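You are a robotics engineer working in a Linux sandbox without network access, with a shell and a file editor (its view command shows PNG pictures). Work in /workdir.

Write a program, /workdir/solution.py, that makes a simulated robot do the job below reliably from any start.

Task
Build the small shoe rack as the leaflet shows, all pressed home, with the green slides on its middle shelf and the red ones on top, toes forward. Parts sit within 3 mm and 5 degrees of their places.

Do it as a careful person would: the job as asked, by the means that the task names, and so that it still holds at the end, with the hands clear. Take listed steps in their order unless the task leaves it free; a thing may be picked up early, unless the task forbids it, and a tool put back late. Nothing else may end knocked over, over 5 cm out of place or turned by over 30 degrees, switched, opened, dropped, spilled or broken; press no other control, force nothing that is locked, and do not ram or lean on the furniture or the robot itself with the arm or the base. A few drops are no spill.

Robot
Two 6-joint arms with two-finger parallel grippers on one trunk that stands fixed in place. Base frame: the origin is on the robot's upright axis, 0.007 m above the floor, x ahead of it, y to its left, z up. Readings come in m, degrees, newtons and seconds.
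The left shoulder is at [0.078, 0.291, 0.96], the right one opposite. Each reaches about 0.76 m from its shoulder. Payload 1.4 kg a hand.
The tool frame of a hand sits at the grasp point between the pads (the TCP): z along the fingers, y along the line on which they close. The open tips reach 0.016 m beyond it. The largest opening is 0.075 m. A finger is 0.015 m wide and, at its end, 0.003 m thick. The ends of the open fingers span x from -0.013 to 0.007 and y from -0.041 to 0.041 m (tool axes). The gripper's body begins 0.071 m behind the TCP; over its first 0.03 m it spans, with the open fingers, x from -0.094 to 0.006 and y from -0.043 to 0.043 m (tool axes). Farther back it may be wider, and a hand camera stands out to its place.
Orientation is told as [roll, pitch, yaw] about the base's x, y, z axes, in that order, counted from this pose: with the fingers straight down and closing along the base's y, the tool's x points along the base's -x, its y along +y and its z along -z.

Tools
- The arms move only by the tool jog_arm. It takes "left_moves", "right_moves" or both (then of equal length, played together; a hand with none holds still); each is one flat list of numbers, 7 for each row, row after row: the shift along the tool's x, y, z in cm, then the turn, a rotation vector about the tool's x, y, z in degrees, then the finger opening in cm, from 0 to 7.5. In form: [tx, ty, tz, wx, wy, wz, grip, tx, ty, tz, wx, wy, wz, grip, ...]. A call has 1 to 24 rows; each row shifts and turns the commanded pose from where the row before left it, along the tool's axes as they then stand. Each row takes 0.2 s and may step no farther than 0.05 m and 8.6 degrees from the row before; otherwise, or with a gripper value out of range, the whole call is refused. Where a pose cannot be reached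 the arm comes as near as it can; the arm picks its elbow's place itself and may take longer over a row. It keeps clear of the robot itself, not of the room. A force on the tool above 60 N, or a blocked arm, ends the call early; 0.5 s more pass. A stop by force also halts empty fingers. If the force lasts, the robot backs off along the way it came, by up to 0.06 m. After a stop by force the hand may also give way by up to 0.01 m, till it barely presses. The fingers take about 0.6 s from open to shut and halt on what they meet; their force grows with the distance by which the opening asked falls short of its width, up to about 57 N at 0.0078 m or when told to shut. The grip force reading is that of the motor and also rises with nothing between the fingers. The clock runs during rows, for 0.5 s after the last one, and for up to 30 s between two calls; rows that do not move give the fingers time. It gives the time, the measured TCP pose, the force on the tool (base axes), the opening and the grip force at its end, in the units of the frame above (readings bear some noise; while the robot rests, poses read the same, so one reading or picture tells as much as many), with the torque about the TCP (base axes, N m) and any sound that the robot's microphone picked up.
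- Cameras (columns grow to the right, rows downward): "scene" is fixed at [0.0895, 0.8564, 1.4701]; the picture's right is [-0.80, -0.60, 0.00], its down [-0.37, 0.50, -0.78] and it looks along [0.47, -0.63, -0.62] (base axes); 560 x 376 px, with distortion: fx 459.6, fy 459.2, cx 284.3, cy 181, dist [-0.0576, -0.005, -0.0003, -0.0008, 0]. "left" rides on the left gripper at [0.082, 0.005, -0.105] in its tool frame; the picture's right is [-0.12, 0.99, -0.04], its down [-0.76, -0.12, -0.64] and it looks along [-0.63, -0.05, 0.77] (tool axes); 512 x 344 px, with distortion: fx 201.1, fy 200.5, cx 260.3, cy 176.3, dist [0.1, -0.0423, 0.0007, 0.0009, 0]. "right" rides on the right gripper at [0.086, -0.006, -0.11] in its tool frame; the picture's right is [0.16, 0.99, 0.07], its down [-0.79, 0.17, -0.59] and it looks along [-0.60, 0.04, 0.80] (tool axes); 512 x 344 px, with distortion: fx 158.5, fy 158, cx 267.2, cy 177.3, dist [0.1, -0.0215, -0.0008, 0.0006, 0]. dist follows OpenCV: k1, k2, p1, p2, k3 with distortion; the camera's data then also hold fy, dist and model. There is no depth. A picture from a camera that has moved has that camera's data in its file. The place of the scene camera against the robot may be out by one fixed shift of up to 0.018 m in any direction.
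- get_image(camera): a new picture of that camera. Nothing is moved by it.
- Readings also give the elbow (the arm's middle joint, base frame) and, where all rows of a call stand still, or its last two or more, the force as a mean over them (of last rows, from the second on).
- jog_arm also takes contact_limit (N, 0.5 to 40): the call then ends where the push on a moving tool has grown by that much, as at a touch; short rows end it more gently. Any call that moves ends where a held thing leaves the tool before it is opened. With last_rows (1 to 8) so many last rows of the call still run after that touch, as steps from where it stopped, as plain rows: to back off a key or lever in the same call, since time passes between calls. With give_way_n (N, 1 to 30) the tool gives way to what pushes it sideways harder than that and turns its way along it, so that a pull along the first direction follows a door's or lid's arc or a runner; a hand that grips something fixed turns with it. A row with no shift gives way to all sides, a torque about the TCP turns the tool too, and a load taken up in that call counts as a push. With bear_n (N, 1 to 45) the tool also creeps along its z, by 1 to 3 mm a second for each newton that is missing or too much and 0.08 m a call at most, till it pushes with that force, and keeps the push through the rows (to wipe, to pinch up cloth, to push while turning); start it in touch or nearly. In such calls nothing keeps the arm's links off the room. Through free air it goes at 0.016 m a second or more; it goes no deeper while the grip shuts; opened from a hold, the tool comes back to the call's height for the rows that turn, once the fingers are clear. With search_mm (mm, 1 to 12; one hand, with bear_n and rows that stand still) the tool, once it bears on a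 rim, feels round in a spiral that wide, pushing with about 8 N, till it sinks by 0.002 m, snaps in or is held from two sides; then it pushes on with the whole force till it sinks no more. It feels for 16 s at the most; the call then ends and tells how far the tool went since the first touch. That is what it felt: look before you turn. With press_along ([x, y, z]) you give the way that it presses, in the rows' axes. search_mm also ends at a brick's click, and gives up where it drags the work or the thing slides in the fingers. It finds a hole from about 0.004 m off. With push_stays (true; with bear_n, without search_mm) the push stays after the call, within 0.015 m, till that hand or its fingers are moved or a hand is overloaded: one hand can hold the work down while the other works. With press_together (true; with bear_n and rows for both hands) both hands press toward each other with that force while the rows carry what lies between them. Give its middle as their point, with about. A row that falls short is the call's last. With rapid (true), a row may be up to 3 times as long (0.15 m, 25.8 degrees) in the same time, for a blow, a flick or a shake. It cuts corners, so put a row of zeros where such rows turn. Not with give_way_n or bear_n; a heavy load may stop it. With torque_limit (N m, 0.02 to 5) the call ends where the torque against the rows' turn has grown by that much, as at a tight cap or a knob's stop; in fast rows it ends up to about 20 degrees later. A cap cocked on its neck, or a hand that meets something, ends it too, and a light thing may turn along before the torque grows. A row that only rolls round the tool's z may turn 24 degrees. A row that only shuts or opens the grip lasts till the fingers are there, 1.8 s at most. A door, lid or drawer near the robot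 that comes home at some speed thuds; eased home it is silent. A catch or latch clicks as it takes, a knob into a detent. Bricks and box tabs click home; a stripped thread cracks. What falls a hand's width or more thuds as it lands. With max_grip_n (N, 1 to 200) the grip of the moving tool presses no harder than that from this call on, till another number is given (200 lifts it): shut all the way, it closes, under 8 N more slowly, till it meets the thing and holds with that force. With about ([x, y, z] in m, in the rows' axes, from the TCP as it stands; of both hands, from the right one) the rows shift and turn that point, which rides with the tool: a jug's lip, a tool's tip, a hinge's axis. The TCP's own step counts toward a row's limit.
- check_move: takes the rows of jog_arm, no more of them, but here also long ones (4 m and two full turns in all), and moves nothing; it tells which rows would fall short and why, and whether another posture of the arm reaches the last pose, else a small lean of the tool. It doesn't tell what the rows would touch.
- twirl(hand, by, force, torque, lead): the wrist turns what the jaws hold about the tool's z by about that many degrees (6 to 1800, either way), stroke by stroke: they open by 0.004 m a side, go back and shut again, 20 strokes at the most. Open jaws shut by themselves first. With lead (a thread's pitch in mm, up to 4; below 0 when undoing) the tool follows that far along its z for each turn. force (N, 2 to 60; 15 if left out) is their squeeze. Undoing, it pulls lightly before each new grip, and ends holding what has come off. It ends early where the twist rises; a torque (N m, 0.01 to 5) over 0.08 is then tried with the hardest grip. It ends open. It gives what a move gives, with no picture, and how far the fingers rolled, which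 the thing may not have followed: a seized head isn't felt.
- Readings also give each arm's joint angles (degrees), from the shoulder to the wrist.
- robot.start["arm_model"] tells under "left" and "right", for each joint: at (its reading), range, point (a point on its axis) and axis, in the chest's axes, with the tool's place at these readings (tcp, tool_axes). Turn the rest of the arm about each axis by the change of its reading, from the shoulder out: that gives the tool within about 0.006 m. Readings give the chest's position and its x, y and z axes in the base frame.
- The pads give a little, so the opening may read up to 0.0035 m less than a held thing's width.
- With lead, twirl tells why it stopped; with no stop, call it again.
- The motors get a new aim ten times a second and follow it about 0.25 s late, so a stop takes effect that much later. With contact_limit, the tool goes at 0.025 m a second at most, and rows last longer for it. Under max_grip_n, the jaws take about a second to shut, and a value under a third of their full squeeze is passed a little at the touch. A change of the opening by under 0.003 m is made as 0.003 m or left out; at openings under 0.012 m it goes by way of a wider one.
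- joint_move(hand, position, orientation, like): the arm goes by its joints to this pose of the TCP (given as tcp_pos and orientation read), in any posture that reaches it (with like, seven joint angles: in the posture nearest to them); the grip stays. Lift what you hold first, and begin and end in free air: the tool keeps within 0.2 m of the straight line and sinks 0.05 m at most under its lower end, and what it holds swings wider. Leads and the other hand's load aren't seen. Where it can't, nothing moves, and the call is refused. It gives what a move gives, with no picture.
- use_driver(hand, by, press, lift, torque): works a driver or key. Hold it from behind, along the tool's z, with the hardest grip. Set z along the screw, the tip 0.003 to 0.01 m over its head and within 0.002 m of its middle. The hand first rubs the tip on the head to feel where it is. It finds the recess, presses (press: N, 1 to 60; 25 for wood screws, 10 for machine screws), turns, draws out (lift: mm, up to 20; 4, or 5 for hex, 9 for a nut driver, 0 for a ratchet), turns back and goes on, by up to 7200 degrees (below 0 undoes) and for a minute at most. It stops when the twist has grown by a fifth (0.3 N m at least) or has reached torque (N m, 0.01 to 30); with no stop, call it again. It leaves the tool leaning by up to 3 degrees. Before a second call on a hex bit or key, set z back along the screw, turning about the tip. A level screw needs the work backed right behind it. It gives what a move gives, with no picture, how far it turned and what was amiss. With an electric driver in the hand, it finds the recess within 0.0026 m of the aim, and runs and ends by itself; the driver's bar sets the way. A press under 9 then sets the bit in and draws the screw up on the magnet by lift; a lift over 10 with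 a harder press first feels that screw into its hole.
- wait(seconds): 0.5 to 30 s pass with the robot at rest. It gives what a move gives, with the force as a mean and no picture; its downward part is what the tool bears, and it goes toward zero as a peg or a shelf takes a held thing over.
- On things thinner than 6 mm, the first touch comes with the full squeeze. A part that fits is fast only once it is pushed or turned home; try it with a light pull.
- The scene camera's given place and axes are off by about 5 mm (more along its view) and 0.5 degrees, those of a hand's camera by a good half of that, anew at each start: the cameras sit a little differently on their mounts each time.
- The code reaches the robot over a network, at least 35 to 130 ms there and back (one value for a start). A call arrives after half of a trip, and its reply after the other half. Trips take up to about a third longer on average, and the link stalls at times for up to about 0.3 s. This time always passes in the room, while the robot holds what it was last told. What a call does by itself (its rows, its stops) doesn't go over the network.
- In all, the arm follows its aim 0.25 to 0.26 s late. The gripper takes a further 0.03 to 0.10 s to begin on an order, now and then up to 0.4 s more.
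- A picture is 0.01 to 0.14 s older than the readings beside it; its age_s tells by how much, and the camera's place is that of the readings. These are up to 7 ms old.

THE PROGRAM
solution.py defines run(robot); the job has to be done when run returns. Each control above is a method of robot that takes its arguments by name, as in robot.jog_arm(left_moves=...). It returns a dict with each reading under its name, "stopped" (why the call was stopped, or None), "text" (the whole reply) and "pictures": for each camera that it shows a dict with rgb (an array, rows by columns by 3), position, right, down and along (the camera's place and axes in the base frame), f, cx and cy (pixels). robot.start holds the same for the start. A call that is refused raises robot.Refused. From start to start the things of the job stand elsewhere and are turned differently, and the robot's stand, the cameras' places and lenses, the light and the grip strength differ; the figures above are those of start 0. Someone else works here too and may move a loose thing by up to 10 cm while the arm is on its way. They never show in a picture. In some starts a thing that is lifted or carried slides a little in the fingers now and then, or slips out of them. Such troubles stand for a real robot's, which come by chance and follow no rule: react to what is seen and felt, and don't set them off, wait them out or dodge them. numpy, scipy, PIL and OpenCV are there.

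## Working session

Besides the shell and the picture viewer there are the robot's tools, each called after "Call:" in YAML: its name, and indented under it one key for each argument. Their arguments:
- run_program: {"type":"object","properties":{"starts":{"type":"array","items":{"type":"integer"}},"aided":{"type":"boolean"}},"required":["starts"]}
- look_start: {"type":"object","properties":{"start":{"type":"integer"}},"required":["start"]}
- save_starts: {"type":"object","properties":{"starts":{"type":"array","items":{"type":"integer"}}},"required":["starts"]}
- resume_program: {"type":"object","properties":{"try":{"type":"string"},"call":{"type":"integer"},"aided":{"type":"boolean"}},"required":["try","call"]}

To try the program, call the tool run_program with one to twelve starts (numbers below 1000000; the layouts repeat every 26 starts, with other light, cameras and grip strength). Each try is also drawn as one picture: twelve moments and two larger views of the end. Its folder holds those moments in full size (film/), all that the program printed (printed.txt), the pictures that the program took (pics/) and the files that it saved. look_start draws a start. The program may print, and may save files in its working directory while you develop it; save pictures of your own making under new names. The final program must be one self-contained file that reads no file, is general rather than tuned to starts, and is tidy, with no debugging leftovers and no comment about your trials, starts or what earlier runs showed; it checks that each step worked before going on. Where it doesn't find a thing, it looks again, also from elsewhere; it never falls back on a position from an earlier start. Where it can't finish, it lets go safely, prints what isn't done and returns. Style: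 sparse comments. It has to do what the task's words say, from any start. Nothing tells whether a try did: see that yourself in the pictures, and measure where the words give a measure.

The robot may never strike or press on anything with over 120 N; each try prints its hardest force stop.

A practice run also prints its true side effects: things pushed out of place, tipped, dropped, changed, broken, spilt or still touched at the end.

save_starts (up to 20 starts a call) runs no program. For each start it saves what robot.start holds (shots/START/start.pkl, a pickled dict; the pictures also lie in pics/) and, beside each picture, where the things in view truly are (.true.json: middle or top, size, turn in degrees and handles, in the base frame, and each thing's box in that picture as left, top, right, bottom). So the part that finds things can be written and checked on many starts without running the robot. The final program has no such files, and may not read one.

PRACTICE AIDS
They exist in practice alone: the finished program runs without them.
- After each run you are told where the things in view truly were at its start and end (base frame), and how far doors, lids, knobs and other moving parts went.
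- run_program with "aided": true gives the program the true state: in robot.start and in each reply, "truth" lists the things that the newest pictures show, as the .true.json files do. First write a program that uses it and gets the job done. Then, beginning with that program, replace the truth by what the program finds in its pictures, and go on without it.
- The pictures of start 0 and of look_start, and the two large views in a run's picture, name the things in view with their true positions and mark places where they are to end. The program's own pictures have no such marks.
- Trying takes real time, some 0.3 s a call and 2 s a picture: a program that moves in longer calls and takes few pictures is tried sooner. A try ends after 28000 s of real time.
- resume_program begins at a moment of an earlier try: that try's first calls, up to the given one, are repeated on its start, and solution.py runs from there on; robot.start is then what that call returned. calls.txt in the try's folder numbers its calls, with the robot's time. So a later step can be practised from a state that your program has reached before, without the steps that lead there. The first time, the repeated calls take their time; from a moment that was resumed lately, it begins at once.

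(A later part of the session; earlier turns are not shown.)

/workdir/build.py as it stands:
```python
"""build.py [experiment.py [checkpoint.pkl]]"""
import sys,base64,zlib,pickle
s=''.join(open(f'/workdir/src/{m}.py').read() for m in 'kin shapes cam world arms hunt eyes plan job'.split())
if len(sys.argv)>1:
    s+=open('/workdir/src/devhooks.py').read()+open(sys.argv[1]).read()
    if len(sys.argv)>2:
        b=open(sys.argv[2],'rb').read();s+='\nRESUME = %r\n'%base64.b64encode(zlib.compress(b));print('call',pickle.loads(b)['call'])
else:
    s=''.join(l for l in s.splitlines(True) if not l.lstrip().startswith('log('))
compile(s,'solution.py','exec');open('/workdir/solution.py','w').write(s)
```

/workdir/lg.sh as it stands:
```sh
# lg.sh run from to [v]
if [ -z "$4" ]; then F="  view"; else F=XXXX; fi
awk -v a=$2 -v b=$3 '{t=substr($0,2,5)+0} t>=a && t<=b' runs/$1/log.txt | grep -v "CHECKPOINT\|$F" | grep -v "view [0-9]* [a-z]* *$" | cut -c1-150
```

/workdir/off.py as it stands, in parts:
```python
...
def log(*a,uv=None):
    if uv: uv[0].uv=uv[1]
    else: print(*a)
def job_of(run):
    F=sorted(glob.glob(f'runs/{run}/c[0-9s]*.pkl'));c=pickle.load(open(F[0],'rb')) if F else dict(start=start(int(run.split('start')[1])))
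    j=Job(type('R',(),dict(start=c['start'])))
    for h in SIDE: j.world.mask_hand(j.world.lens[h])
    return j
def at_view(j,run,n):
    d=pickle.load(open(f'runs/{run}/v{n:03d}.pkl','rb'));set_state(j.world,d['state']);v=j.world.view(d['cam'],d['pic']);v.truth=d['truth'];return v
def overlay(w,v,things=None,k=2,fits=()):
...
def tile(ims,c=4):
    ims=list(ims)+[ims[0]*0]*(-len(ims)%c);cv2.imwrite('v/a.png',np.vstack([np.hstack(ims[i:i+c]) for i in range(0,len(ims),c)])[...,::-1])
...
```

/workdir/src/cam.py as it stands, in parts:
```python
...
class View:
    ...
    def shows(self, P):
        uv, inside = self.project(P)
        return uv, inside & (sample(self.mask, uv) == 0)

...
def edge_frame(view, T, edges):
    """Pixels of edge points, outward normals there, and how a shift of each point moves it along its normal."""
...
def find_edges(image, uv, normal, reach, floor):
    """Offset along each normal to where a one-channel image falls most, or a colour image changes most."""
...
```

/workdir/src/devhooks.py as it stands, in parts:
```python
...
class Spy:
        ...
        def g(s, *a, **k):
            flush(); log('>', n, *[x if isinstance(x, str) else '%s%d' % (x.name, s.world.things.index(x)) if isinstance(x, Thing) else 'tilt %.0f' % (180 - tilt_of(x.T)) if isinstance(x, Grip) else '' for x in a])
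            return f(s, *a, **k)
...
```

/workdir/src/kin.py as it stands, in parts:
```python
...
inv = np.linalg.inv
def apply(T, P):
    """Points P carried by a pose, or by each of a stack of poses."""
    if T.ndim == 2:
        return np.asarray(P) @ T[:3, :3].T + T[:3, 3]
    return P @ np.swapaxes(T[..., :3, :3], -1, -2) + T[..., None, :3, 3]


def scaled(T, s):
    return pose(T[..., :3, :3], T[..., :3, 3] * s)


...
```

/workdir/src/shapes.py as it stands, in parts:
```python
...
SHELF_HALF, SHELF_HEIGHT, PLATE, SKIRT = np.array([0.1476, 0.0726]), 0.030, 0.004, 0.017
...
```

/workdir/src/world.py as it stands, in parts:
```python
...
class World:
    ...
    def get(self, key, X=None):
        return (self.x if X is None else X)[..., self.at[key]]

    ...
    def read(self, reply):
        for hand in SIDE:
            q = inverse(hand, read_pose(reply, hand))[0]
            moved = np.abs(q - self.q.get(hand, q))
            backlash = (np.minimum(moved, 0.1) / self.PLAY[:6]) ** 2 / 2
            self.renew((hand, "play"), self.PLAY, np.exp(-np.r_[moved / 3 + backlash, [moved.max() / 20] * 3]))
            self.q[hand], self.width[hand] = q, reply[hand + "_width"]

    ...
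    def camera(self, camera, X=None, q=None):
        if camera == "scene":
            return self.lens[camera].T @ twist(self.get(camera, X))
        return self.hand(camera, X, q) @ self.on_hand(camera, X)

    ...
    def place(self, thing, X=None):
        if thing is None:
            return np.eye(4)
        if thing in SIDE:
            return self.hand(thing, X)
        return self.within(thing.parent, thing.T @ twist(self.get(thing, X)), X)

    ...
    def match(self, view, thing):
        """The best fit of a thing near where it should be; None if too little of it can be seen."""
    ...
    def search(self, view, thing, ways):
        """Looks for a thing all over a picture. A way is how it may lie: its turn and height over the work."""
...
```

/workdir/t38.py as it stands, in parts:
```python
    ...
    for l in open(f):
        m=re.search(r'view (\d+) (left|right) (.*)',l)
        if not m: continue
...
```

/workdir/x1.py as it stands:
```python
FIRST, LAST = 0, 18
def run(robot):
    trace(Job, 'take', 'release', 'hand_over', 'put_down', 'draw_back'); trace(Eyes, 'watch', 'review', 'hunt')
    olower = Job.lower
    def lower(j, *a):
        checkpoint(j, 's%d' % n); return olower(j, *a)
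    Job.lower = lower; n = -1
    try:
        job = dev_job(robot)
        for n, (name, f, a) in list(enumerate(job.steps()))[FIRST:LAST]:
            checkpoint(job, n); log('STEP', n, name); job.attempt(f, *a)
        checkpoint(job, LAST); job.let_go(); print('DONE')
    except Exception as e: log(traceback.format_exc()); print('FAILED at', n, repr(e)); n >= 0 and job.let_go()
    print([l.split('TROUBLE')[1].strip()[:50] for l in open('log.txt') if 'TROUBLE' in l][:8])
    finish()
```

```bash
cd /workdir && bash lg.sh 046_start161 740 800 | cut -c1-100 | grep -v slip; python - <<'EOF'
import pickle,numpy as np
np.set_printoptions(precision=1,suppress=True,linewidth=200)
M=pickle.load(open('/workdir/runs/046_start161/moves.pkl','rb'))
for h,n,a0,q0,a1,q1,p,f,t in M:
    if (796<t<836 or 1055<t<1110) and h=='left': print(round(t),n[:5],len(p),a1,a1-q1)
EOF
sed -n '/^def inverse/,/^def yield/p' src/kin.py
```

```text
[  742 #603] slide off [ 0.4 -0.5 -0.5] [0.07 0.04 0.47]
[  742 #603] STEP 12 the check of a green slide
[  742 #603] > watch left  
[  745 #607] slide off [-1.6 -0.1 -0.4] [ 0.11  0.01 -0.13]
[  745 #607] STEP 13 the pink shelf
[  749 #608] > take right pink shelf2 tilt 15
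[  756 #617] grip miss [0.8 0.1 0.1] [-0.15  0.05  0.02] nudge 0.0 26.0
[  758 #618] width 0.0122 0.013309993598195022
[  762 #620] > hand_over right 
[  766 #623] > take left pink shelf2 tilt 90
[  777 #635] grip miss [3.1 0.2 0.1] [0.27 0.31 0.28] nudge 0.0 40.0
[  781 #637] width 0.0191 0.01688494572036611
[  781 #637] > release right
[  796 #650] > watch right  
803 glide 2 [-43.6  14.5 126.9 -54.4  20.5 -93.6] [ 0.1  0.5 -0.2 -1.9  0.5 -0.5]
806 appro 9 [-43.7  15.8 127.7 -56.2  20.5 -92.8] [ 0.1  0.1 -0.3 -1.1  0.4  0.2]
809 appro 9 [-43.9  13.9 126.6 -50.5  20.9 -94.6] [-0.   0.4 -0.1 -1.   0.8  0.1]
813 appro 11 [-46.   14.6 125.6 -49.3  27.2 -95.5] [ 0.2  0.3  0.  -0.6  0.3 -0.1]
818 appro 13 [-43.8  15.8 127.4 -55.   20.6 -93.6] [-0.1  0.2 -0.  -1.1  0.3  0.2]
821 appro 10 [-45.6  16.2 123.4 -48.9  25.4 -95.4] [ 0.   0.4 -0.3 -0.4  0.7 -0.1]
825 appro 12 [-44.4  17.  126.9 -56.9  21.8 -93.4] [ 0.   0.  -0.1 -0.8  0.3  0.2]
828 glide 4 [-44.4  13.7 124.8 -50.9  21.5 -93.9] [ 0.  -0.2 -0.4 -0.1  0.1 -0.3]
830 glide 1 [-43.6  14.6 126.3 -54.   19.9 -93.3] [ 0.   0.3  0.1 -2.1 -0.1  0.1]
832 appro 9 [-43.8  15.8 127.  -55.9  20.8 -93.3] [-0.1  0.3 -0.1 -2.1  0.8  0.4]
835 sink 4 [-43.8  16.8 127.5 -57.3  20.8 -93.3] [-0.1  0.3  0.  -1.9  0.8  0.3]
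1056 glide 1 [-46.7  13.4 123.2 -47.6  26.6 -93.9] [-0.  -0.3 -0.5  0.1  0.3 -0.6]
1066 trave 1 [-46.   13.3 123.9 -50.4  24.4 -93.8] [ 0.1 -0.  -0.3 -1.5 -0.3 -0.6]
1068 trave 1 [-47.1  14.4 119.2 -41.5  28.8 -97. ] [ 0.   0.2 -0.7  0.4  0.9 -0.7]
1075 glide 2 [-45.9  16.7 125.4 -56.   24.5 -92.7] [-0.1  0.3 -0.2 -1.8  0.2  0.2]
1078 appro 9 [-46.1  17.9 126.  -57.9  25.4 -92.6] [-0.2  0.3 -0.2 -1.6  1.   0.2]
1081 appro 9 [-46.3  17.9 126.  -58.   25.9 -93.3] [-0.2  0.1 -0.3 -0.9  0.7  0.1]
1084 appro 8 [-46.3  17.7 125.9 -57.6  25.6 -93.4] [-0.1  0.3 -0.  -1.8  0.7  0.3]
1086 sink 4 [-46.3  18.9 126.5 -59.4  25.6 -93.4] [-0.2  0.3 -0.2 -0.8  0.5 -0. ]
1090 appro 10 [-47.   16.7 123.7 -50.8  27.7 -95.3] [-0.4  0.5 -0.1 -0.8  1.3 -0.1]
1094 appro 11 [-46.6  18.3 125.7 -57.6  26.  -93.2] [-0.3  0.3 -0.1 -1.1  0.9  0.1]
1098 appro 8 [-46.3  18.  126.2 -58.1  25.9 -92.6] [-0.3 -0.  -0.1 -1.   1.1  0.2]
1100 glide 4 [-46.2  14.5 124.  -52.1  25.4 -93. ] [-0.2 -0.4 -0.7  0.5  0.6 -0.3]
1102 glide 1 [-46.4  16.4 125.2 -56.1  25.6 -93.2] [-0.3  0.3 -0.5 -1.2  0.8 -0.5]
1105 appro 9 [-46.4  17.6 125.9 -57.9  25.8 -92.7] [-0.2  0.4 -0.  -1.9  0.9  0.2]
1109 appro 10 [-46.4  18.6 126.3 -60.4  25.7 -92.5] [-0.4  0.1 -0.3 -1.3  1.1  0.4]
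def inverse(hand, T):
    """Joint angles for tool poses and the room (degrees, 1 for 1 mm of reach) that they leave."""
    w = T[..., :3, 3] - T[..., :3, :3] @ TCP_FROM_WRIST - arm_base(hand)
    swing = np.degrees(np.arctan2(w[..., 1], w[..., 0]))
    M = rz(-swing) @ T[..., :3, :3] @ LEVEL_TOOL.T
    pitch = np.arctan2(-M[..., 2, 0], M[..., 0, 0])
    r = length(w[..., :2]) - 0.02 - WRIST_LINK * np.cos(pitch)
    h = w[..., 2] + WRIST_LINK * np.sin(pitch)
    d = np.hypot(r, h)
    bend = np.arccos(np.clip((d * d - UPPER_ARM ** 2 - FOREARM ** 2) / (2 * UPPER_ARM * FOREARM), -1, 1))
    lean = np.arctan2(r, h) - np.arctan2(FOREARM * np.sin(bend), UPPER_ARM + FOREARM * np.cos(bend))
    bend = bend + FOREARM_BEND
    q = np.degrees(np.stack([np.radians(swing), lean, bend, pitch - lean - bend + np.pi / 2,
                             np.arcsin(np.clip(M[..., 1, 0], -1, 1)), np.arctan2(-M[..., 1, 2], M[..., 1, 1])], -1))
    return q, np.minimum(joint_room(q), 1000 * (UPPER_ARM + FOREARM - d))


def yielding(hand, q, point):
```

```bash
cd /workdir && bash lg.sh 046_start161 800 826 v | grep view | cut -c1-110; python - <<'EOF'
import pickle,glob,numpy as np
for f in sorted(glob.glob('/workdir/runs/046_start161/v*.pkl'))[290:360]:
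    d=pickle.load(open(f,'rb'))
    if 795<d['t']<835 and d['cam']=='right':
        for t in d['truth']:
            if 'pink shelf' in t['name']: print(f[-8:],round(d['t']),t['centre'],t['yaw'],t.get('size'))
EOF
```

```text
[  801 #654]   view 335 right cr0(87,0.69,0.4) pi2(319,0.89,0.4) pi2(321,0.90,0.2) pi2(321,0.90,0.2)
[  801 #654]   view 336 left bl1(155,0.85,0.5) cr0(202,0.81,0.3) !pi2(33,0.51,1.5) !pi2(33,0.51,1.1) !pi2(32,0
[  801 #654]   view 337 scene bl1(318,0.90,0.1) cr0(104,0.88,0.1) pi2(167,0.87,0.7) pi2(162,0.86,0.5) pi2(158,
[  806 #658]   view 338 left bl1(272,0.90,1.5) cr0(185,0.78,0.8) !pi2(35,0.54,1.2) pi2(56,0.92,2.4) pi2(52,0.9
[  806 #658]   view 339 right !cr0(65,0.59,0.5) pi2(359,0.93,0.7) pi2(229,0.61,3.3) !pi2(203,0.54,5.0) !pi2(85
[  809 #661]   view 340 left bl1(229,0.82,0.8) cr0(197,0.81,0.4) !pi2(33,0.53,1.4) pi2(52,0.88,1.8) !pi2(0,0.0
[  809 #661]   view 341 right !cr0(69,0.60,0.4) pi2(242,0.65,1.1) !pi2(166,0.45,2.9) pi2(339,0.91,0.7) pi2(336
[  813 #664]   view 342 left bl1(209,0.82,0.6) cr0(207,0.89,0.3) !pi2(0,0.00,0.0) !pi2(0,0.00,0.0) !pi2(0,0.00
[  813 #664]   view 343 right !cr0(65,0.55,0.3) !pi2(210,0.57,3.3) pi2(336,0.91,1.6) pi2(335,0.90,0.7) pi2(334
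[  818 #667]   view 344 left bl1(250,0.87,0.7) cr0(191,0.82,0.6) !pi2(31,0.51,1.2) pi2(50,0.89,2.2) pi2(53,0.9
[  818 #667]   view 345 right !cr0(63,0.56,0.3) pi2(354,0.91,1.0) !pi2(117,0.30,2.2) !pi2(194,0.51,4.5) pi2(35
[  821 #670]   view 346 left bl1(188,0.77,1.0) cr0(199,0.90,0.4) pi2(53,0.93,0.8)
[  821 #670]   view 347 right !cr0(64,0.54,0.3) !pi2(104,0.27,5.2) pi2(336,0.84,3.7)
[  825 #673]   view 348 left bl1(244,0.89,0.4) cr0(191,0.88,0.6) !pi2(37,0.59,1.4) pi2(57,0.95,2.3) !pi2(0,0.0
[  825 #673]   view 349 right cr0(66,0.60,0.3) pi2(348,0.89,1.1) !pi2(223,0.59,3.6) pi2(355,0.91,0.4) pi2(357,
v335.pkl 801 [0.534, -0.071, 1.058] 80.0 [0.298, 0.149, 0.03]
v339.pkl 806 [0.534, -0.068, 1.038] 80.0 [0.298, 0.149, 0.03]
v341.pkl 809 [0.533, -0.067, 1.041] 80.0 [0.298, 0.149, 0.03]
v343.pkl 813 [0.534, -0.065, 1.041] 85.0 [0.298, 0.149, 0.03]
v345.pkl 818 [0.534, -0.069, 1.037] 81.0 [0.298, 0.149, 0.03]
v347.pkl 821 [0.54, -0.074, 1.04] 83.0 [0.298, 0.149, 0.03]
v349.pkl 825 [0.535, -0.073, 1.038] 81.0 [0.298, 0.149, 0.03]
v350.pkl 828 [0.534, -0.073, 1.056] 81.0 [0.298, 0.149, 0.03]
v354.pkl 832 [0.535, -0.069, 1.039] 80.0 [0.298, 0.149, 0.03]
```

```bash
cd /workdir && cat > t40.py <<'EOF'
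from off import *
run='046_start161';j=job_of(run);w=j.world;ims=[]
for n in (335,336):
    v=at_view(j,run,n);th=w.shelves[2];f=w.match(v,th);g=w.match(v,w.shelves[1]);print(f.count,f.share,g.count,g.share)
    ims.append(overlay(w,v,[],fits=[f,g]))
tile(ims,2)
EOF
python t40.py
```

```text
315 0.8823529411764706 86 0.6825396825396826
32 0.5333333333333333 203 0.812
```

View /workdir/v/a.png

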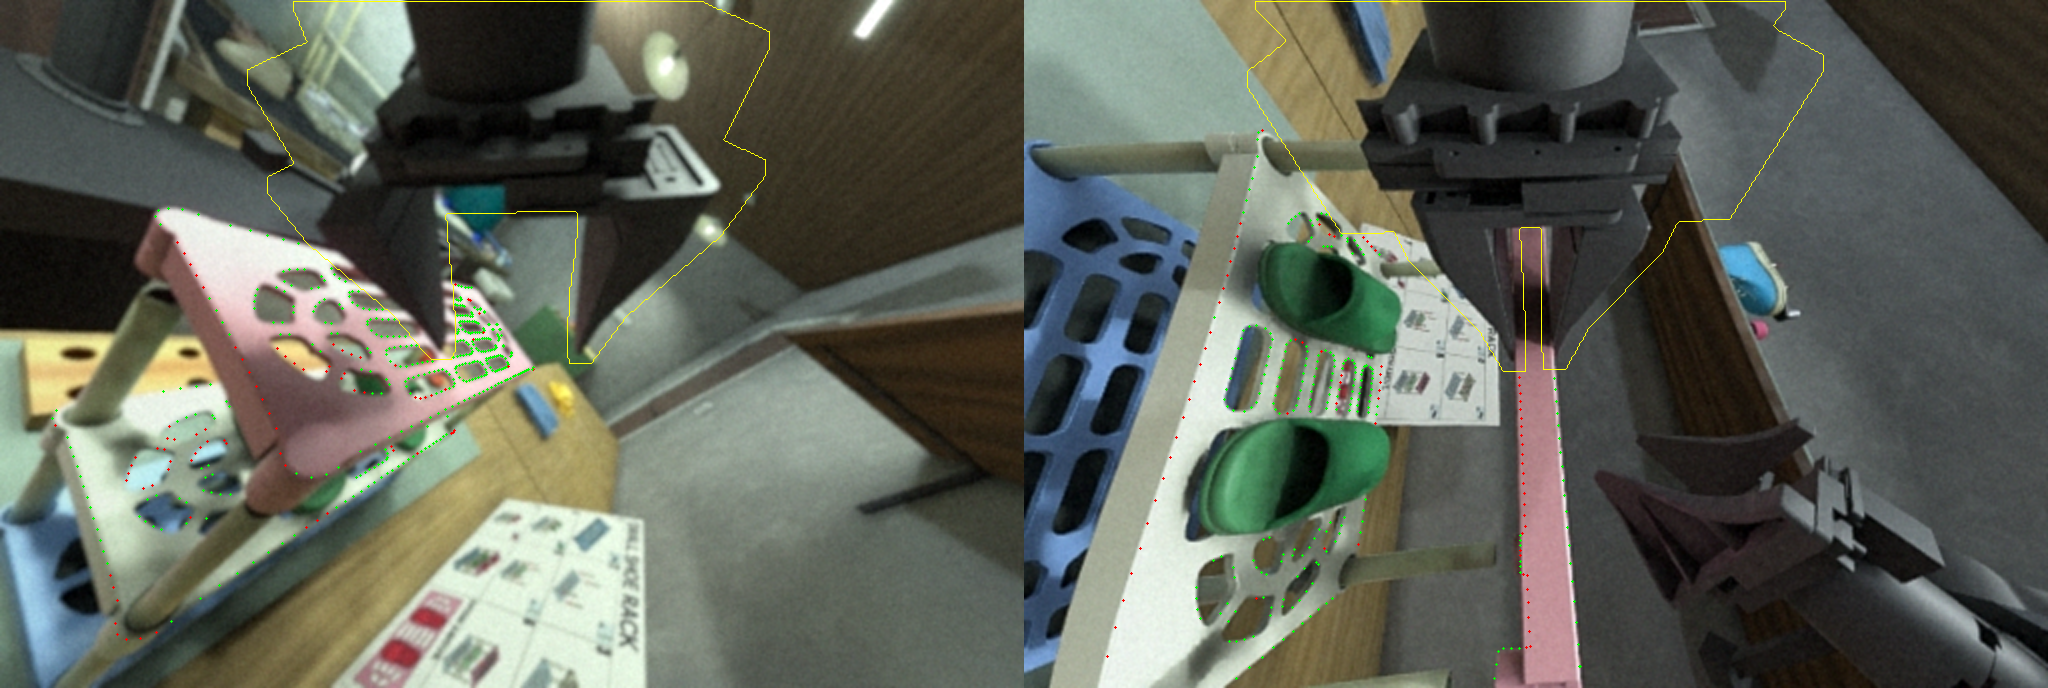

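```bash
cd /workdir && cat > t41.py <<'EOF'
from off import *
import re
R=[]
for f in sorted(glob.glob('runs/04[346]*_start*/log.txt')):
    run=f.split('/')[1];L=open(f).read().split('\n');j=None;out=[]
    for i,l in enumerate(L):
        m=re.search(r'> take (\w+) (\w+ shelf)(\d) tilt 9\d',l) or re.search(r'> take (\w+) (\w+ shelf)(\d) tilt 8[89]',l)
        if not m: continue
        j=j or job_of(run);w=j.world;th=w.things[int(m[3])]
        for k in L[i:i+14]:
            n=re.search(r'view (\d+) '+m[1],k)
            if not n: continue
            v=at_view(j,run,int(n[1]));T=scaled(inv(w.camera(v.camera))@w.place(th),1/w.size);eye=inv(T)[:3,3]
            x=np.linspace(-0.12,0.12,80);y=np.sign(eye[1])*SHELF_HALF[1];res=[]
            for z,s in((0,1),(-SKIRT,-1)):
                E=np.c_[x,0*x+y,0*x+z,np.tile([1,0,0,0,0,s,0],(80,1))];uv,nm,sl=edge_frame(v,T,E);ok=v.shows(apply(T,E[:,:3]))[1]
                o,wt=find_edges(v.soft,uv,nm,0*x+6,5);res.append(np.where(ok&(wt>0),o/np.abs(sl[:,2]),np.nan))
            d=res[0]+res[1]
            if np.isfinite(d).sum()>10 and -0.016<eye[2]<-0.001: out.append(1000*(SKIRT+np.nanmedian(d)))
    if out: print(run,np.round(out,1));R+=out
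print(np.percentile(R,[10,25,50,75,90]))
EOF
python t41.py; grep -n "SKIRT" src/*.py | cut -c1-170
```

```text
043_start20 [19.8 19.4 18.9 19.2]
043_start23 [19.3 18.7 18.8]
043_start27 [19.5 19.3 19.5 19. ]
043_start29 [19.  19.  18.8 19.2]
044_start41 [19.6 19.3]
044_start43 [19.4 18.8 18.9 19.3]
044_start45 [18.8 18.8]
044_start49 [18.4]
044_start51 [19.3 19.3 19.  19.2]
044_start53 [20.  19.8 19.5 19.4 19.6 19.  19.1]
044_start60 [19.5 19.3 19.1 19.1]
046_start160 [18.6 19.3 19.2]
046_start161 [19.9 19.5 19.1 18.9]
046_start162 [19.4 19.2 19.3]
046_start164 [19.7 19.3 19.3]
046_start166 [19.6 19.3 19.2]
046_start55 [20.2 19.6 19.3 18.8]
[18.8286 19.0214 19.2741 19.4496 19.6524]
src/plan.py:34:    edge = [Grip(pose(tool_axes(heading, 90) @ rz(roll), np.array([x, 0.002 - SHELF_HALF[1], -SKIRT / 2]) * s), 0.04, SKIRT * s,
src/shapes.py:5:SHELF_HALF, SHELF_HEIGHT, PLATE, SKIRT = np.array([0.1476, 0.0726]), 0.030, 0.004, 0.017
src/shapes.py:77:    line((0, SHELF_HALF[1]), (0.128, SHELF_HALF[1]), (0, 1), 16, SKIRT)
src/shapes.py:78:    line((SHELF_HALF[0], 0), (SHELF_HALF[0], 0.053), (1, 0), 8, SKIRT)
src/shapes.py:115:PLATE_BOX = [[*-SHELF_HALF, -SKIRT], [*SHELF_HALF, 0]]
```

```bash
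cd /workdir && sed -i 's/0.030, 0.004, 0.017$/0.030, 0.004, 0.019/' src/shapes.py && python t40.py && cat > t42.py <<'EOF'
import glob,re,numpy as np,collections,sys
S=collections.defaultdict(list)
for f in sorted(sum((glob.glob(f'runs/{r}_start*/log.txt') for r in sys.argv[1:]),[])):
    L=open(f).read().split('\n');last=None;tilt=None;head=None
    for i,l in enumerate(L):
        m=re.search(r'> take (\w+) (\w+) slide(\d) tilt (\d+)',l)
        if m: tilt=int(m[4]);hand=m[1]
        if '] seen' in l: last=l
        if 'slide off' in l and last and any('> release' in k for k in L[i-5:i]):
            a=np.array(re.findall(r'-?\d+\.\d*',last.split('seen')[1]),float);b=np.array(re.findall(r'-?\d+\.\d*',l.split('off')[1]),float)
            pre=-(a[:2]+a[3:5])/2+[0.8,0]
            S[hand,tilt//20*20].append([*b[:2],*(b[:2]-pre),(a[2]+a[5])/2,a[8]])
np.set_printoptions(precision=2,suppress=True)
for k in sorted(S): a=np.array(S[k]);print(k,len(a),np.median(a,0),a.std(0),(np.hypot(a[:,0],a[:,1])>1.9).mean().round(2))
EOF
python t42.py 041 042 043 044 046
```

```text
317 0.8879551820728291 84 0.6829268292682927
53 0.9298245614035088 204 0.816
('left', 0) 9 [ 0.3  -0.2  -0.9   0.05  0.3   2.9 ] [0.95 1.01 0.98 0.98 0.52 3.41] 0.11
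('left', 20) 40 [ 0.35 -0.05 -0.55  0.13  0.15  2.75] [1.18 0.64 0.96 0.47 0.34 2.45] 0.15
('left', 40) 51 [-0.1   0.1  -0.8  -0.05  0.1   1.6 ] [1.55 0.95 1.23 0.8  0.34 1.31] 0.18
('left', 60) 5 [ 0.1  0.3 -0.2  0.5 -0.2  0.1] [0.78 1.94 0.62 1.06 0.23 0.56] 0.4
('right', 0) 2 [-0.75  0.15 -1.27 -0.05  0.3   2.55] [0.65 0.75 0.02 0.1  0.3  2.75] 0.0
('right', 20) 23 [ 0.5  -0.6  -0.75 -0.65  0.    1.1 ] [1.08 1.03 0.93 0.66 0.38 1.38] 0.22
('right', 40) 34 [-0.1  -0.3  -0.8  -0.3   0.25  1.5 ] [1.08 1.1  0.77 0.84 0.39 1.31] 0.21
('right', 60) 2 [ 0.45 -1.2  -0.3  -1.65 -0.78  0.8 ] [0.15 0.7  0.   0.3  0.03 0.5 ] 0.5
```

```bash
cd /workdir && python build.py x1.py; rm -rf runs/00[0-9]_*/v*.pkl runs/01[0-9]_*/v*.pkl; df -h /workdir | tail -1
```

```text
/dev/vda        252G   46G   36G  56% /
```

Call:
run_program:
  starts: [168,169,170,171,172,173,174,175,176,177]
  aided: true

```text
start 168: the program ran to its end; ended at 835 s after 510 calls; force stops 0; side effects: none; picture: runs/047_start168/film.png
truly, at the start (base frame, m): small blue shelf middle [0.505, -0.05, 0.774], turned -76.0 degrees; small green slide middle [0.634, -0.411, 0.784], turned 55.0 degrees; small green slide middle [0.482, -0.449, 0.784], turned 34.0 degrees; small red slide middle [0.431, 0.323, 0.784], turned -170.0 degrees; small red slide middle [0.258, 0.293, 0.784], turned -157.0 degrees; small cream shelf middle [0.392, 0.182, 0.774], turned 14.0 degrees; small pink shelf middle [0.454, -0.314, 0.768], turned -163.0 degrees; short tube middle [0.417, -0.184, 0.83], turned 152.0 degrees; short tube middle [0.37, -0.2, 0.83], turned 111.0 degrees; short tube middle [0.394, -0.115, 0.83], turned 26.0 degrees; short tube middle [0.347, -0.132, 0.83], turned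 -2.0 degrees; short tube middle [0.37, -0.047, 0.83], turned 22.0 degrees; short tube middle [0.323, -0.063, 0.83], turned 29.0 degrees; short tube middle [0.346, 0.022, 0.83], turned 3.0 degrees; short tube middle [0.299, 0.006, 0.83], turned -32.0 degrees; tube block middle [0.358, -0.089, 0.772], turned 109.0 degrees
truly, at the end (base frame, m): small blue shelf middle [0.402, -0.157, 0.835], turned -44.0 degrees; small green slide middle [0.636, -0.414, 0.784], turned 53.0 degrees; small green slide middle [0.481, -0.453, 0.784], turned 28.0 degrees; small red slide middle [0.431, 0.323, 0.784], turned -170.0 degrees; small red slide middle [0.258, 0.293, 0.784], turned -157.0 degrees; small cream shelf middle [0.451, -0.157, 0.962], turned -44.0 degrees; small pink shelf middle [0.462, -0.342, 0.768], turned -166.0 degrees; short tube middle [0.417, -0.17, 0.831], turned 143.0 degrees; short tube middle [0.371, -0.196, 0.83], turned 100.0 degrees; short tube middle [0.389, -0.105, 0.831], turned 31.0 degrees; short tube middle [0.343, -0.129, 0.831], turned -4.0 degrees; short tube middle [0.485, -0.301, 0.878], turned 38.0 degrees; short tube middle [0.287, -0.11, 0.952], turned 88.0 degrees; short tube middle [0.566, -0.205, 0.847], turned -74.0 degrees; short tube middle [0.368, -0.013, 0.921], turned 130.0 degrees; tube block middle [0.358, -0.085, 0.772], turned 109.0 degrees
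FAILED at 4 Trouble("the cream shelf isn't seen where it should be")
["the cream shelf isn't seen where it should be", "the cream shelf isn't seen where it should be", "the cream shelf isn't seen where it should be", "the cream shelf isn't seen where it should be", "the cream shelf isn't seen where it should be", "the cream shelf isn't seen where it should be", "the cream shelf isn't seen where it should be"]
cpu 277 MB 574

start 169: the program ran to its end; ended at 1128 s after 869 calls; force stops 0; side effects: none; picture: runs/047_start169/film.png
truly, at the start (base frame, m): small blue shelf middle [0.532, -0.005, 0.774], turned -103.0 degrees; small green slide middle [0.495, 0.393, 0.785], turned -4.0 degrees; small green slide middle [0.644, 0.363, 0.785], turned 0.0 degrees; small red slide middle [0.291, -0.343, 0.785], turned -26.0 degrees; small red slide middle [0.462, -0.393, 0.785], turned -14.0 degrees; small cream shelf middle [0.526, 0.251, 0.774], turned 167.0 degrees; small pink shelf middle [0.407, -0.245, 0.774], turned 164.0 degrees; short tube middle [0.362, -0.072, 0.829], turned 126.0 degrees; short tube middle [0.315, -0.06, 0.829], turned -171.0 degrees; short tube middle [0.379, -0.003, 0.829], turned 29.0 degrees; short tube middle [0.332, 0.009, 0.829], turned -159.0 degrees; short tube middle [0.396, 0.066, 0.829], turned 130.0 degrees; short tube middle [0.349, 0.077, 0.829], turned -121.0 degrees; short tube middle [0.413, 0.135, 0.829], turned -142.0 degrees; short tube middle [0.365, 0.146, 0.829], turned -45.0 degrees; tube block middle [0.364, 0.037, 0.772], turned 76.0 degrees
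truly, at the end (base frame, m): small blue shelf middle [0.491, -0.003, 0.774], turned -103.0 degrees; small green slide middle [0.502, 0.053, 0.947], turned 168.0 degrees; small green slide middle [0.479, -0.057, 0.947], turned 168.0 degrees; small red slide middle [0.479, -0.057, 1.078], turned 168.0 degrees; small red slide middle [0.504, 0.052, 1.078], turned 168.0 degrees; small cream shelf middle [0.491, -0.003, 0.906], turned 78.0 degrees; small pink shelf middle [0.491, -0.003, 1.038], turned -102.0 degrees; short tube middle [0.523, -0.153, 0.973], turned 82.0 degrees; short tube middle [0.583, 0.12, 0.973], turned -139.0 degrees; short tube middle [0.399, -0.125, 0.973], turned 90.0 degrees; short tube middle [0.399, -0.125, 0.842], turned -172.0 degrees; short tube middle [0.459, 0.147, 0.973], turned 116.0 degrees; short tube middle [0.523, -0.153, 0.842], turned 137.0 degrees; short tube middle [0.459, 0.147, 0.842], turned 174.0 degrees; short tube middle [0.583, 0.12, 0.842], turned 75.0 degrees
DONE
["the blue shelf isn't seen where it should be", 'the green slide lies off its place']
cpu 156 MB 421

start 170: the program ran to its end; ended at 1231 s after 967 calls; force stops 0; side effects: none; picture: runs/047_start170/film.png
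truly, at the start (base frame, m): small blue shelf middle [0.536, -0.182, 0.772], turned -91.0 degrees; small green slide middle [0.58, -0.578, 0.783], turned -20.0 degrees; small green slide middle [0.591, 0.212, 0.783], turned -174.0 degrees; small red slide middle [0.403, 0.236, 0.783], turned 169.0 degrees; small red slide middle [0.402, -0.574, 0.783], turned 170.0 degrees; small cream shelf middle [0.477, -0.439, 0.772], turned -1.0 degrees; small pink shelf middle [0.48, 0.083, 0.772], turned 177.0 degrees; short tube middle [0.403, -0.294, 0.83], turned 143.0 degrees; short tube middle [0.352, -0.293, 0.83], turned -86.0 degrees; short tube middle [0.403, -0.219, 0.83], turned 77.0 degrees; short tube middle [0.352, -0.219, 0.83], turned 82.0 degrees; short tube middle [0.403, -0.144, 0.83], turned -158.0 degrees; short tube middle [0.352, -0.144, 0.83], turned 32.0 degrees; short tube middle [0.403, -0.069, 0.83], turned -9.0 degrees; short tube middle [0.352, -0.069, 0.83], turned 22.0 degrees; tube block middle [0.377, -0.181, 0.77], turned 90.0 degrees
truly, at the end (base frame, m): small blue shelf middle [0.54, -0.182, 0.772], turned -91.0 degrees; small green slide middle [0.538, -0.24, 0.954], turned 178.0 degrees; small green slide middle [0.542, -0.121, 0.954], turned -180.0 degrees; small red slide middle [0.539, -0.24, 1.093], turned 179.0 degrees; small red slide middle [0.54, -0.122, 1.093], turned 179.0 degrees; small cream shelf middle [0.54, -0.182, 0.911], turned -91.0 degrees; small pink shelf middle [0.54, -0.182, 1.05], turned 89.0 degrees; short tube middle [0.61, -0.036, 0.843], turned -86.0 degrees; short tube middle [0.476, -0.033, 0.843], turned 46.0 degrees; short tube middle [0.469, -0.328, 0.843], turned 111.0 degrees; short tube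 middle [0.604, -0.331, 0.982], turned 171.0 degrees; short tube middle [0.61, -0.036, 0.982], turned -44.0 degrees; short tube middle [0.469, -0.327, 0.982], turned -40.0 degrees; short tube middle [0.476, -0.033, 0.982], turned -8.0 degrees; tube block middle [0.38, -0.181, 0.77], turned 90.0 degrees; rack board middle [0.479, -0.18, 0.75], turned -91.0 degrees
DONE
['the green slide lies off its place', 'a move ended early: stopped in row 6 (left hand): ', "the red slide isn't seen where it should be", "the red slide didn't get to its place"]
cpu 176 MB 420

start 171: the program ran to its end; ended at 1043 s after 771 calls; force stops 0; side effects: none; picture: runs/047_start171/film.png
truly, at the start (base frame, m): small blue shelf middle [0.54, 0.143, 0.757], turned -91.0 degrees; small green slide middle [0.342, 0.513, 0.766], turned -111.0 degrees; small green slide middle [0.394, -0.256, 0.766], turned -133.0 degrees; small red slide middle [0.513, 0.558, 0.766], turned -10.0 degrees; small red slide middle [0.562, -0.245, 0.766], turned -10.0 degrees; small cream shelf middle [0.495, -0.107, 0.757], turned -2.0 degrees; small pink shelf middle [0.447, 0.367, 0.757], turned -163.0 degrees; short tube middle [0.381, 0.03, 0.807], turned 103.0 degrees; short tube middle [0.336, 0.026, 0.807], turned -60.0 degrees; short tube middle [0.375, 0.095, 0.807], turned -6.0 degrees; short tube middle [0.33, 0.091, 0.807], turned -130.0 degrees; short tube middle [0.369, 0.16, 0.807], turned -28.0 degrees; short tube middle [0.324, 0.156, 0.807], turned 136.0 degrees; short tube middle [0.363, 0.225, 0.807], turned 82.0 degrees; short tube middle [0.319, 0.221, 0.807], turned -91.0 degrees; tube block middle [0.35, 0.125, 0.755], turned 95.0 degrees
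truly, at the end (base frame, m): small blue shelf middle [0.543, 0.143, 0.757], turned -91.0 degrees; small green slide middle [0.542, 0.091, 0.916], turned -180.0 degrees; small green slide middle [0.544, 0.195, 0.916], turned -180.0 degrees; small red slide middle [0.542, 0.089, 1.037], turned 180.0 degrees; small red slide middle [0.543, 0.196, 1.037], turned -180.0 degrees; small cream shelf middle [0.543, 0.143, 0.878], turned -91.0 degrees; small pink shelf middle [0.543, 0.143, 0.999], turned 89.0 degrees; short tube middle [0.6, 0.014, 0.819], turned -143.0 degrees; short tube middle [0.6, 0.014, 0.94], turned -81.0 degrees; short tube middle [0.603, 0.27, 0.819], turned 94.0 degrees; short tube middle [0.483, 0.015, 0.819], turned -91.0 degrees; short tube middle [0.486, 0.272, 0.819], turned -19.0 degrees; short tube middle [0.603, 0.27, 0.94], turned -154.0 degrees; short tube middle [0.486, 0.272, 0.94], turned 105.0 degrees; short tube middle [0.483, 0.015, 0.94], turned -97.0 degrees; tube block middle [0.354, 0.124, 0.755], turned 95.0 degrees
DONE
['the red slide lies off its place']
cpu 137 MB 454

start 172: the program ran to its end; ended at 890 s after 687 calls; force stops 0; side effects: none; picture: runs/047_start172/film.png
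truly, at the start (base frame, m): small blue shelf middle [0.502, -0.034, 0.773], turned -99.0 degrees; small green slide middle [0.371, 0.358, 0.783], turned -164.0 degrees; small green slide middle [0.377, -0.418, 0.783], turned -160.0 degrees; small red slide middle [0.514, 0.371, 0.783], turned -170.0 degrees; small red slide middle [0.513, -0.41, 0.783], turned -175.0 degrees; small cream shelf middle [0.454, 0.208, 0.773], turned 177.0 degrees; small pink shelf middle [0.442, -0.291, 0.773], turned -177.0 degrees; short tube middle [0.338, -0.153, 0.824], turned 118.0 degrees; short tube middle [0.293, -0.147, 0.824], turned 150.0 degrees; short tube middle [0.347, -0.088, 0.824], turned 60.0 degrees; short tube middle [0.303, -0.082, 0.824], turned 57.0 degrees; short tube middle [0.356, -0.023, 0.824], turned 167.0 degrees; short tube middle [0.312, -0.017, 0.824], turned -151.0 degrees; short tube middle [0.366, 0.042, 0.824], turned -37.0 degrees; short tube middle [0.321, 0.049, 0.824], turned 80.0 degrees; tube block middle [0.33, -0.052, 0.771], turned 82.0 degrees
truly, at the end (base frame, m): small blue shelf middle [0.502, -0.034, 0.773], turned -98.0 degrees; small green slide middle [0.509, 0.018, 0.933], turned 171.0 degrees; small green slide middle [0.494, -0.084, 0.933], turned 172.0 degrees; small red slide middle [0.509, 0.019, 1.056], turned 171.0 degrees; small red slide middle [0.494, -0.085, 1.056], turned 172.0 degrees; small cream shelf middle [0.502, -0.034, 0.896], turned -99.0 degrees; small pink shelf middle [0.502, -0.034, 1.018], turned -98.0 degrees; short tube middle [0.424, -0.153, 0.958], turned 42.0 degrees; short tube middle [0.541, -0.171, 0.958], turned 105.0 degrees; short tube middle [0.579, 0.085, 0.958], turned 91.0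 degrees; short tube middle [0.463, 0.103, 0.958], turned 131.0 degrees; short tube middle [0.424, -0.153, 0.836], turned 167.0 degrees; short tube middle [0.541, -0.17, 0.836], turned 148.0 degrees; short tube middle [0.579, 0.086, 0.836], turned 22.0 degrees; short tube middle [0.462, 0.103, 0.836], turned 50.0 degrees; tube block middle [0.335, -0.053, 0.771], turned 82.0 degrees
DONE
['the red slide lies off its place']
cpu 115 MB 413

start 173: the program ran to its end; ended at 1168 s after 882 calls; force stops 0; side effects: none; picture: runs/047_start173/film.png
truly, at the start (base frame, m): small blue shelf middle [0.442, 0.171, 0.763], turned -93.0 degrees; small green slide middle [0.314, -0.231, 0.773], turned 20.0 degrees; small green slide middle [0.282, 0.541, 0.773], turned 179.0 degrees; small red slide middle [0.428, 0.553, 0.773], turned -13.0 degrees; small red slide middle [0.482, -0.228, 0.773], turned 14.0 degrees; small cream shelf middle [0.345, 0.412, 0.763], turned -174.0 degrees; small pink shelf middle [0.401, -0.082, 0.763], turned 176.0 degrees; short tube middle [0.237, 0.252, 0.819], turned 30.0 degrees; short tube middle [0.286, 0.265, 0.818], turned 14.0 degrees; short tube middle [0.246, 0.188, 0.818], turned -166.0 degrees; short tube middle [0.295, 0.194, 0.818], turned 21.0 degrees; short tube middle [0.255, 0.117, 0.818], turned -161.0 degrees; short tube middle [0.303, 0.123, 0.818], turned 109.0 degrees; short tube middle [0.263, 0.046, 0.818], turned -103.0 degrees; short tube middle [0.312, 0.052, 0.818], turned -156.0 degrees; tube block middle [0.275, 0.155, 0.761], turned -83.0 degrees
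truly, at the end (base frame, m): small blue shelf middle [0.417, 0.093, 0.763], turned -79.0 degrees; small green slide middle [0.405, 0.149, 0.937], turned -168.0 degrees; small green slide middle [0.428, 0.038, 0.937], turned -168.0 degrees; small red slide middle [0.428, 0.038, 1.069], turned -168.0 degrees; small red slide middle [0.405, 0.15, 1.069], turned -168.0 degrees; small cream shelf middle [0.417, 0.093, 0.896], turned -78.0 degrees; small pink shelf middle [0.417, 0.093, 1.028], turned 101.0 degrees; short tube middle [0.452, 0.244, 0.831], turned 126.0 degrees; short tube middle [0.508, -0.032, 0.831], turned -72.0 degrees; short tube middle [0.326, 0.219, 0.831], turned -117.0 degrees; short tube middle [0.382, -0.057, 0.831], turned -4.0 degrees; short tube middle [0.382, -0.057, 0.963], turned -112.0 degrees; short tube middle [0.452, 0.244, 0.963], turned -171.0 degrees; short tube middle [0.508, -0.031, 0.963], turned -83.0 degrees; short tube middle [0.326, 0.218, 0.963], turned -152.0 degrees; tube block middle [0.278, 0.154, 0.761], turned -83.0 degrees
DONE
["the cream shelf isn't seen where it should be", 'the red slide lies off its place']
cpu 156 MB 431

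start 174: the program ran to its end; ended at 979 s after 757 calls; force stops 0; side effects: none; picture: runs/047_start174/film.png
truly, at the start (base frame, m): small blue shelf middle [0.486, 0.059, 0.772], turned -95.0 degrees; small green slide middle [0.368, 0.477, 0.782], turned 18.0 degrees; small green slide middle [0.297, -0.328, 0.782], turned 58.0 degrees; small red slide middle [0.555, 0.442, 0.782], turned -178.0 degrees; small red slide middle [0.473, -0.364, 0.782], turned 169.0 degrees; small cream shelf middle [0.457, 0.323, 0.772], turned 175.0 degrees; small pink shelf middle [0.39, -0.173, 0.772], turned -3.0 degrees; short tube middle [0.334, -0.047, 0.828], turned -7.0 degrees; short tube middle [0.285, -0.043, 0.828], turned -110.0 degrees; short tube middle [0.34, 0.025, 0.828], turned 121.0 degrees; short tube middle [0.29, 0.029, 0.828], turned -74.0 degrees; short tube middle [0.345, 0.098, 0.828], turned -165.0 degrees; short tube middle [0.295, 0.102, 0.828], turned -41.0 degrees; short tube middle [0.35, 0.17, 0.828], turned 161.0 degrees; short tube middle [0.3, 0.174, 0.828], turned 55.0 degrees; tube block middle [0.317, 0.064, 0.769], turned 86.0 degrees
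truly, at the end (base frame, m): small blue shelf middle [0.488, 0.059, 0.772], turned -96.0 degrees; small green slide middle [0.482, 0.001, 0.949], turned 174.0 degrees; small green slide middle [0.494, 0.117, 0.949], turned 174.0 degrees; small red slide middle [0.481, 0.002, 1.084], turned 174.0 degrees; small red slide middle [0.494, 0.118, 1.084], turned 174.0 degrees; small cream shelf middle [0.488, 0.059, 0.907], turned -96.0 degrees; small pink shelf middle [0.488, 0.059, 1.042], turned 84.0 degrees; short tube middle [0.408, -0.076, 0.976], turned -54.0 degrees; short tube middle [0.438, 0.209, 0.976], turned 8.0 degrees; short tube middle [0.538, -0.09, 0.976], turned 89.0 degrees; short tube middle [0.568, 0.195, 0.976], turned 59.0 degrees; short tube middle [0.408, -0.076, 0.841], turned -136.0 degrees; short tube middle [0.438, 0.209, 0.841], turned -118.0 degrees; short tube middle [0.538, -0.09, 0.841], turned -141.0 degrees; short tube middle [0.568, 0.195, 0.841], turned 143.0 degrees
DONE
[]
cpu 140 MB 411

start 175: the program ran to its end; ended at 1095 s after 866 calls; force stops 0; side effects: none; picture: runs/047_start175/film.png
truly, at the start (base frame, m): small blue shelf middle [0.501, -0.133, 0.758], turned -105.0 degrees; small green slide middle [0.405, -0.533, 0.768], turned -120.0 degrees; small green slide middle [0.264, -0.487, 0.768], turned -34.0 degrees; small red slide middle [0.496, 0.271, 0.768], turned 175.0 degrees; small red slide middle [0.658, 0.224, 0.768], turned -176.0 degrees; small cream shelf middle [0.517, 0.129, 0.758], turned 159.0 degrees; small pink shelf middle [0.397, -0.373, 0.758], turned -10.0 degrees; short tube middle [0.363, -0.205, 0.812], turned -92.0 degrees; short tube middle [0.315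, -0.197, 0.812], turned 66.0 degrees; short tube middle [0.375, -0.135, 0.812], turned -11.0 degrees; short tube middle [0.327, -0.127, 0.812], turned -71.0 degrees; short tube middle [0.387, -0.066, 0.812], turned -65.0 degrees; short tube middle [0.339, -0.058, 0.812], turned 97.0 degrees; short tube middle [0.399, 0.003, 0.812], turned -34.0 degrees; short tube middle [0.351, 0.011, 0.812], turned -8.0 degrees; tube block middle [0.357, -0.097, 0.756], turned 80.0 degrees
truly, at the end (base frame, m): small blue shelf middle [0.497, -0.133, 0.758], turned -106.0 degrees; small green slide middle [0.513, -0.078, 0.929], turned 164.0 degrees; small green slide middle [0.481, -0.187, 0.929], turned 164.0 degrees; small red slide middle [0.513, -0.078, 1.06], turned 164.0 degrees; small red slide middle [0.481, -0.187, 1.06], turned 164.0 degrees; small cream shelf middle [0.497, -0.133, 0.889], turned 74.0 degrees; small pink shelf middle [0.497, -0.133, 1.019], turned 74.0 degrees; short tube middle [0.519, -0.284, 0.956], turned -98.0 degrees; short tube middle [0.596, -0.018, 0.956], turned 47.0 degrees; short tube middle [0.475, 0.018, 0.956], turned 12.0 degrees; short tube middle [0.398, -0.249, 0.825], turned 148.0 degrees; short tube middle [0.397, -0.248, 0.956], turned -116.0 degrees; short tube middle [0.519, -0.284, 0.825], turned -45.0 degrees; short tube middle [0.596, -0.018, 0.825], turned -87.0 degrees; short tube middle [0.475, 0.018, 0.825], turned 107.0 degrees; tube block middle [0.361, -0.096, 0.756], turned 81.0 degrees
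DONE
['the red slide lies off its place']
cpu 140 MB 437

start 176: the program ran to its end; ended at 1205 s after 899 calls; force stops 0; side effects: none; picture: runs/047_start176/film.png
truly, at the start (base frame, m): small blue shelf middle [0.581, -0.169, 0.775], turned -88.0 degrees; small green slide middle [0.382, 0.212, 0.785], turned 17.0 degrees; small green slide middle [0.448, -0.533, 0.785], turned -160.0 degrees; small red slide middle [0.574, 0.198, 0.785], turned 5.0 degrees; small red slide middle [0.622, -0.565, 0.785], turned -147.0 degrees; small cream shelf middle [0.524, -0.407, 0.775], turned 179.0 degrees; small pink shelf middle [0.527, 0.081, 0.775], turned 1.0 degrees; short tube middle [0.388, -0.045, 0.829], turned 25.0 degrees; short tube middle [0.436, -0.046, 0.829], turned 56.0 degrees; short tube middle [0.386, -0.114, 0.829], turned 133.0 degrees; short tube middle [0.433, -0.116, 0.829], turned -89.0 degrees; short tube middle [0.383, -0.184, 0.829], turned -116.0 degrees; short tube middle [0.431, -0.185, 0.829], turned 137.0 degrees; short tube middle [0.381, -0.253, 0.829], turned 57.0 degrees; short tube middle [0.428, -0.255, 0.829], turned 47.0 degrees; tube block middle [0.408, -0.15, 0.773], turned -92.0 degrees
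truly, at the end (base frame, m): small blue shelf middle [0.573, -0.172, 0.775], turned -88.0 degrees; small green slide middle [0.573, -0.227, 0.944], turned -178.0 degrees; small green slide middle [0.571, -0.117, 0.944], turned -178.0 degrees; small red slide middle [0.572, -0.117, 1.073], turned -179.0 degrees; small red slide middle [0.574, -0.228, 1.073], turned -176.0 degrees; small cream shelf middle [0.573, -0.172, 0.904], turned -88.0 degrees; small pink shelf middle [0.573, -0.172, 1.033], turned -88.0 degrees; short tube middle [0.507, -0.037, 0.97], turned 14.0 degrees; short tube middle [0.515, -0.31, 0.97], turned 60.0 degrees; short tube middle [0.631, -0.033, 0.97], turned 46.0 degrees; short tube middle [0.639, -0.307, 0.97], turned -116.0 degrees; short tube middle [0.507, -0.037, 0.841], turned -127.0 degrees; short tube middle [0.515, -0.31, 0.841], turned 141.0 degrees; short tube middle [0.631, -0.033, 0.841], turned 61.0 degrees; tube block middle [0.411, -0.149, 0.773], turned -92.0 degrees; rack board middle [0.524, -0.171, 0.755], turned -88.0 degrees
DONE
["the tube isn't in its socket", "the tube isn't in its socket", "the tube isn't in its socket", 'a pose is out of reach']
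cpu 140 MB 446

start 177: the program ran to its end; ended at 1067 s after 837 calls; force stops 0; side effects: none; picture: runs/047_start177/film.png
truly, at the start (base frame, m): small blue shelf middle [0.434, 0.135, 0.758], turned -74.0 degrees; small green slide middle [0.187, 0.508, 0.769], turned -180.0 degrees; small green slide middle [0.562, -0.217, 0.769], turned 17.0 degrees; small red slide middle [0.385, -0.266, 0.769], turned 2.0 degrees; small red slide middle [0.364, 0.524, 0.769], turned 7.0 degrees; small cream shelf middle [0.327, 0.383, 0.758], turned 8.0 degrees; small pink shelf middle [0.438, -0.117, 0.758], turned -166.0 degrees; short tube middle [0.322, -0.005, 0.814], turned 11.0 degrees; short tube middle [0.274, -0.016, 0.814], turned 59.0 degrees; short tube middle [0.306, 0.065, 0.814], turned -100.0 degrees; short tube middle [0.258, 0.054, 0.814], turned -168.0 degrees; short tube middle [0.29, 0.135, 0.814], turned 118.0 degrees; short tube middle [0.242, 0.124, 0.814], turned 68.0 degrees; short tube middle [0.274, 0.205, 0.814], turned 158.0 degrees; short tube middle [0.226, 0.194, 0.814], turned -108.0 degrees; tube block middle [0.274, 0.095, 0.756], turned 103.0 degrees
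truly, at the end (base frame, m): small blue shelf middle [0.432, 0.136, 0.758], turned -74.0 degrees; small green slide middle [0.448, 0.081, 0.934], turned -164.0 degrees; small green slide middle [0.416, 0.191, 0.934], turned -164.0 degrees; small red slide middle [0.448, 0.08, 1.067], turned -164.0 degrees; small red slide middle [0.416, 0.192, 1.067], turned -164.0 degrees; small cream shelf middle [0.432, 0.136, 0.892], turned -74.0 degrees; small pink shelf middle [0.432, 0.136, 1.026], turned -74.0 degrees; short tube middle [0.41, -0.018, 0.961], turned -46.0 degrees; short tube middle [0.331, 0.255, 0.961], turned 168.0 degrees; short tube middle [0.455, 0.29, 0.961], turned -21.0 degrees; short tube middle [0.534, 0.018, 0.961], turned -134.0 degrees; short tube middle [0.409, -0.017, 0.827], turned -149.0 degrees; short tube middle [0.332, 0.255, 0.827], turned -4.0 degrees; short tube middle [0.533, 0.018, 0.827], turned -123.0 degrees; short tube middle [0.456, 0.29, 0.827], turned 1.0 degrees
DONE
['the red slide has moved']
cpu 130 MB 429
```

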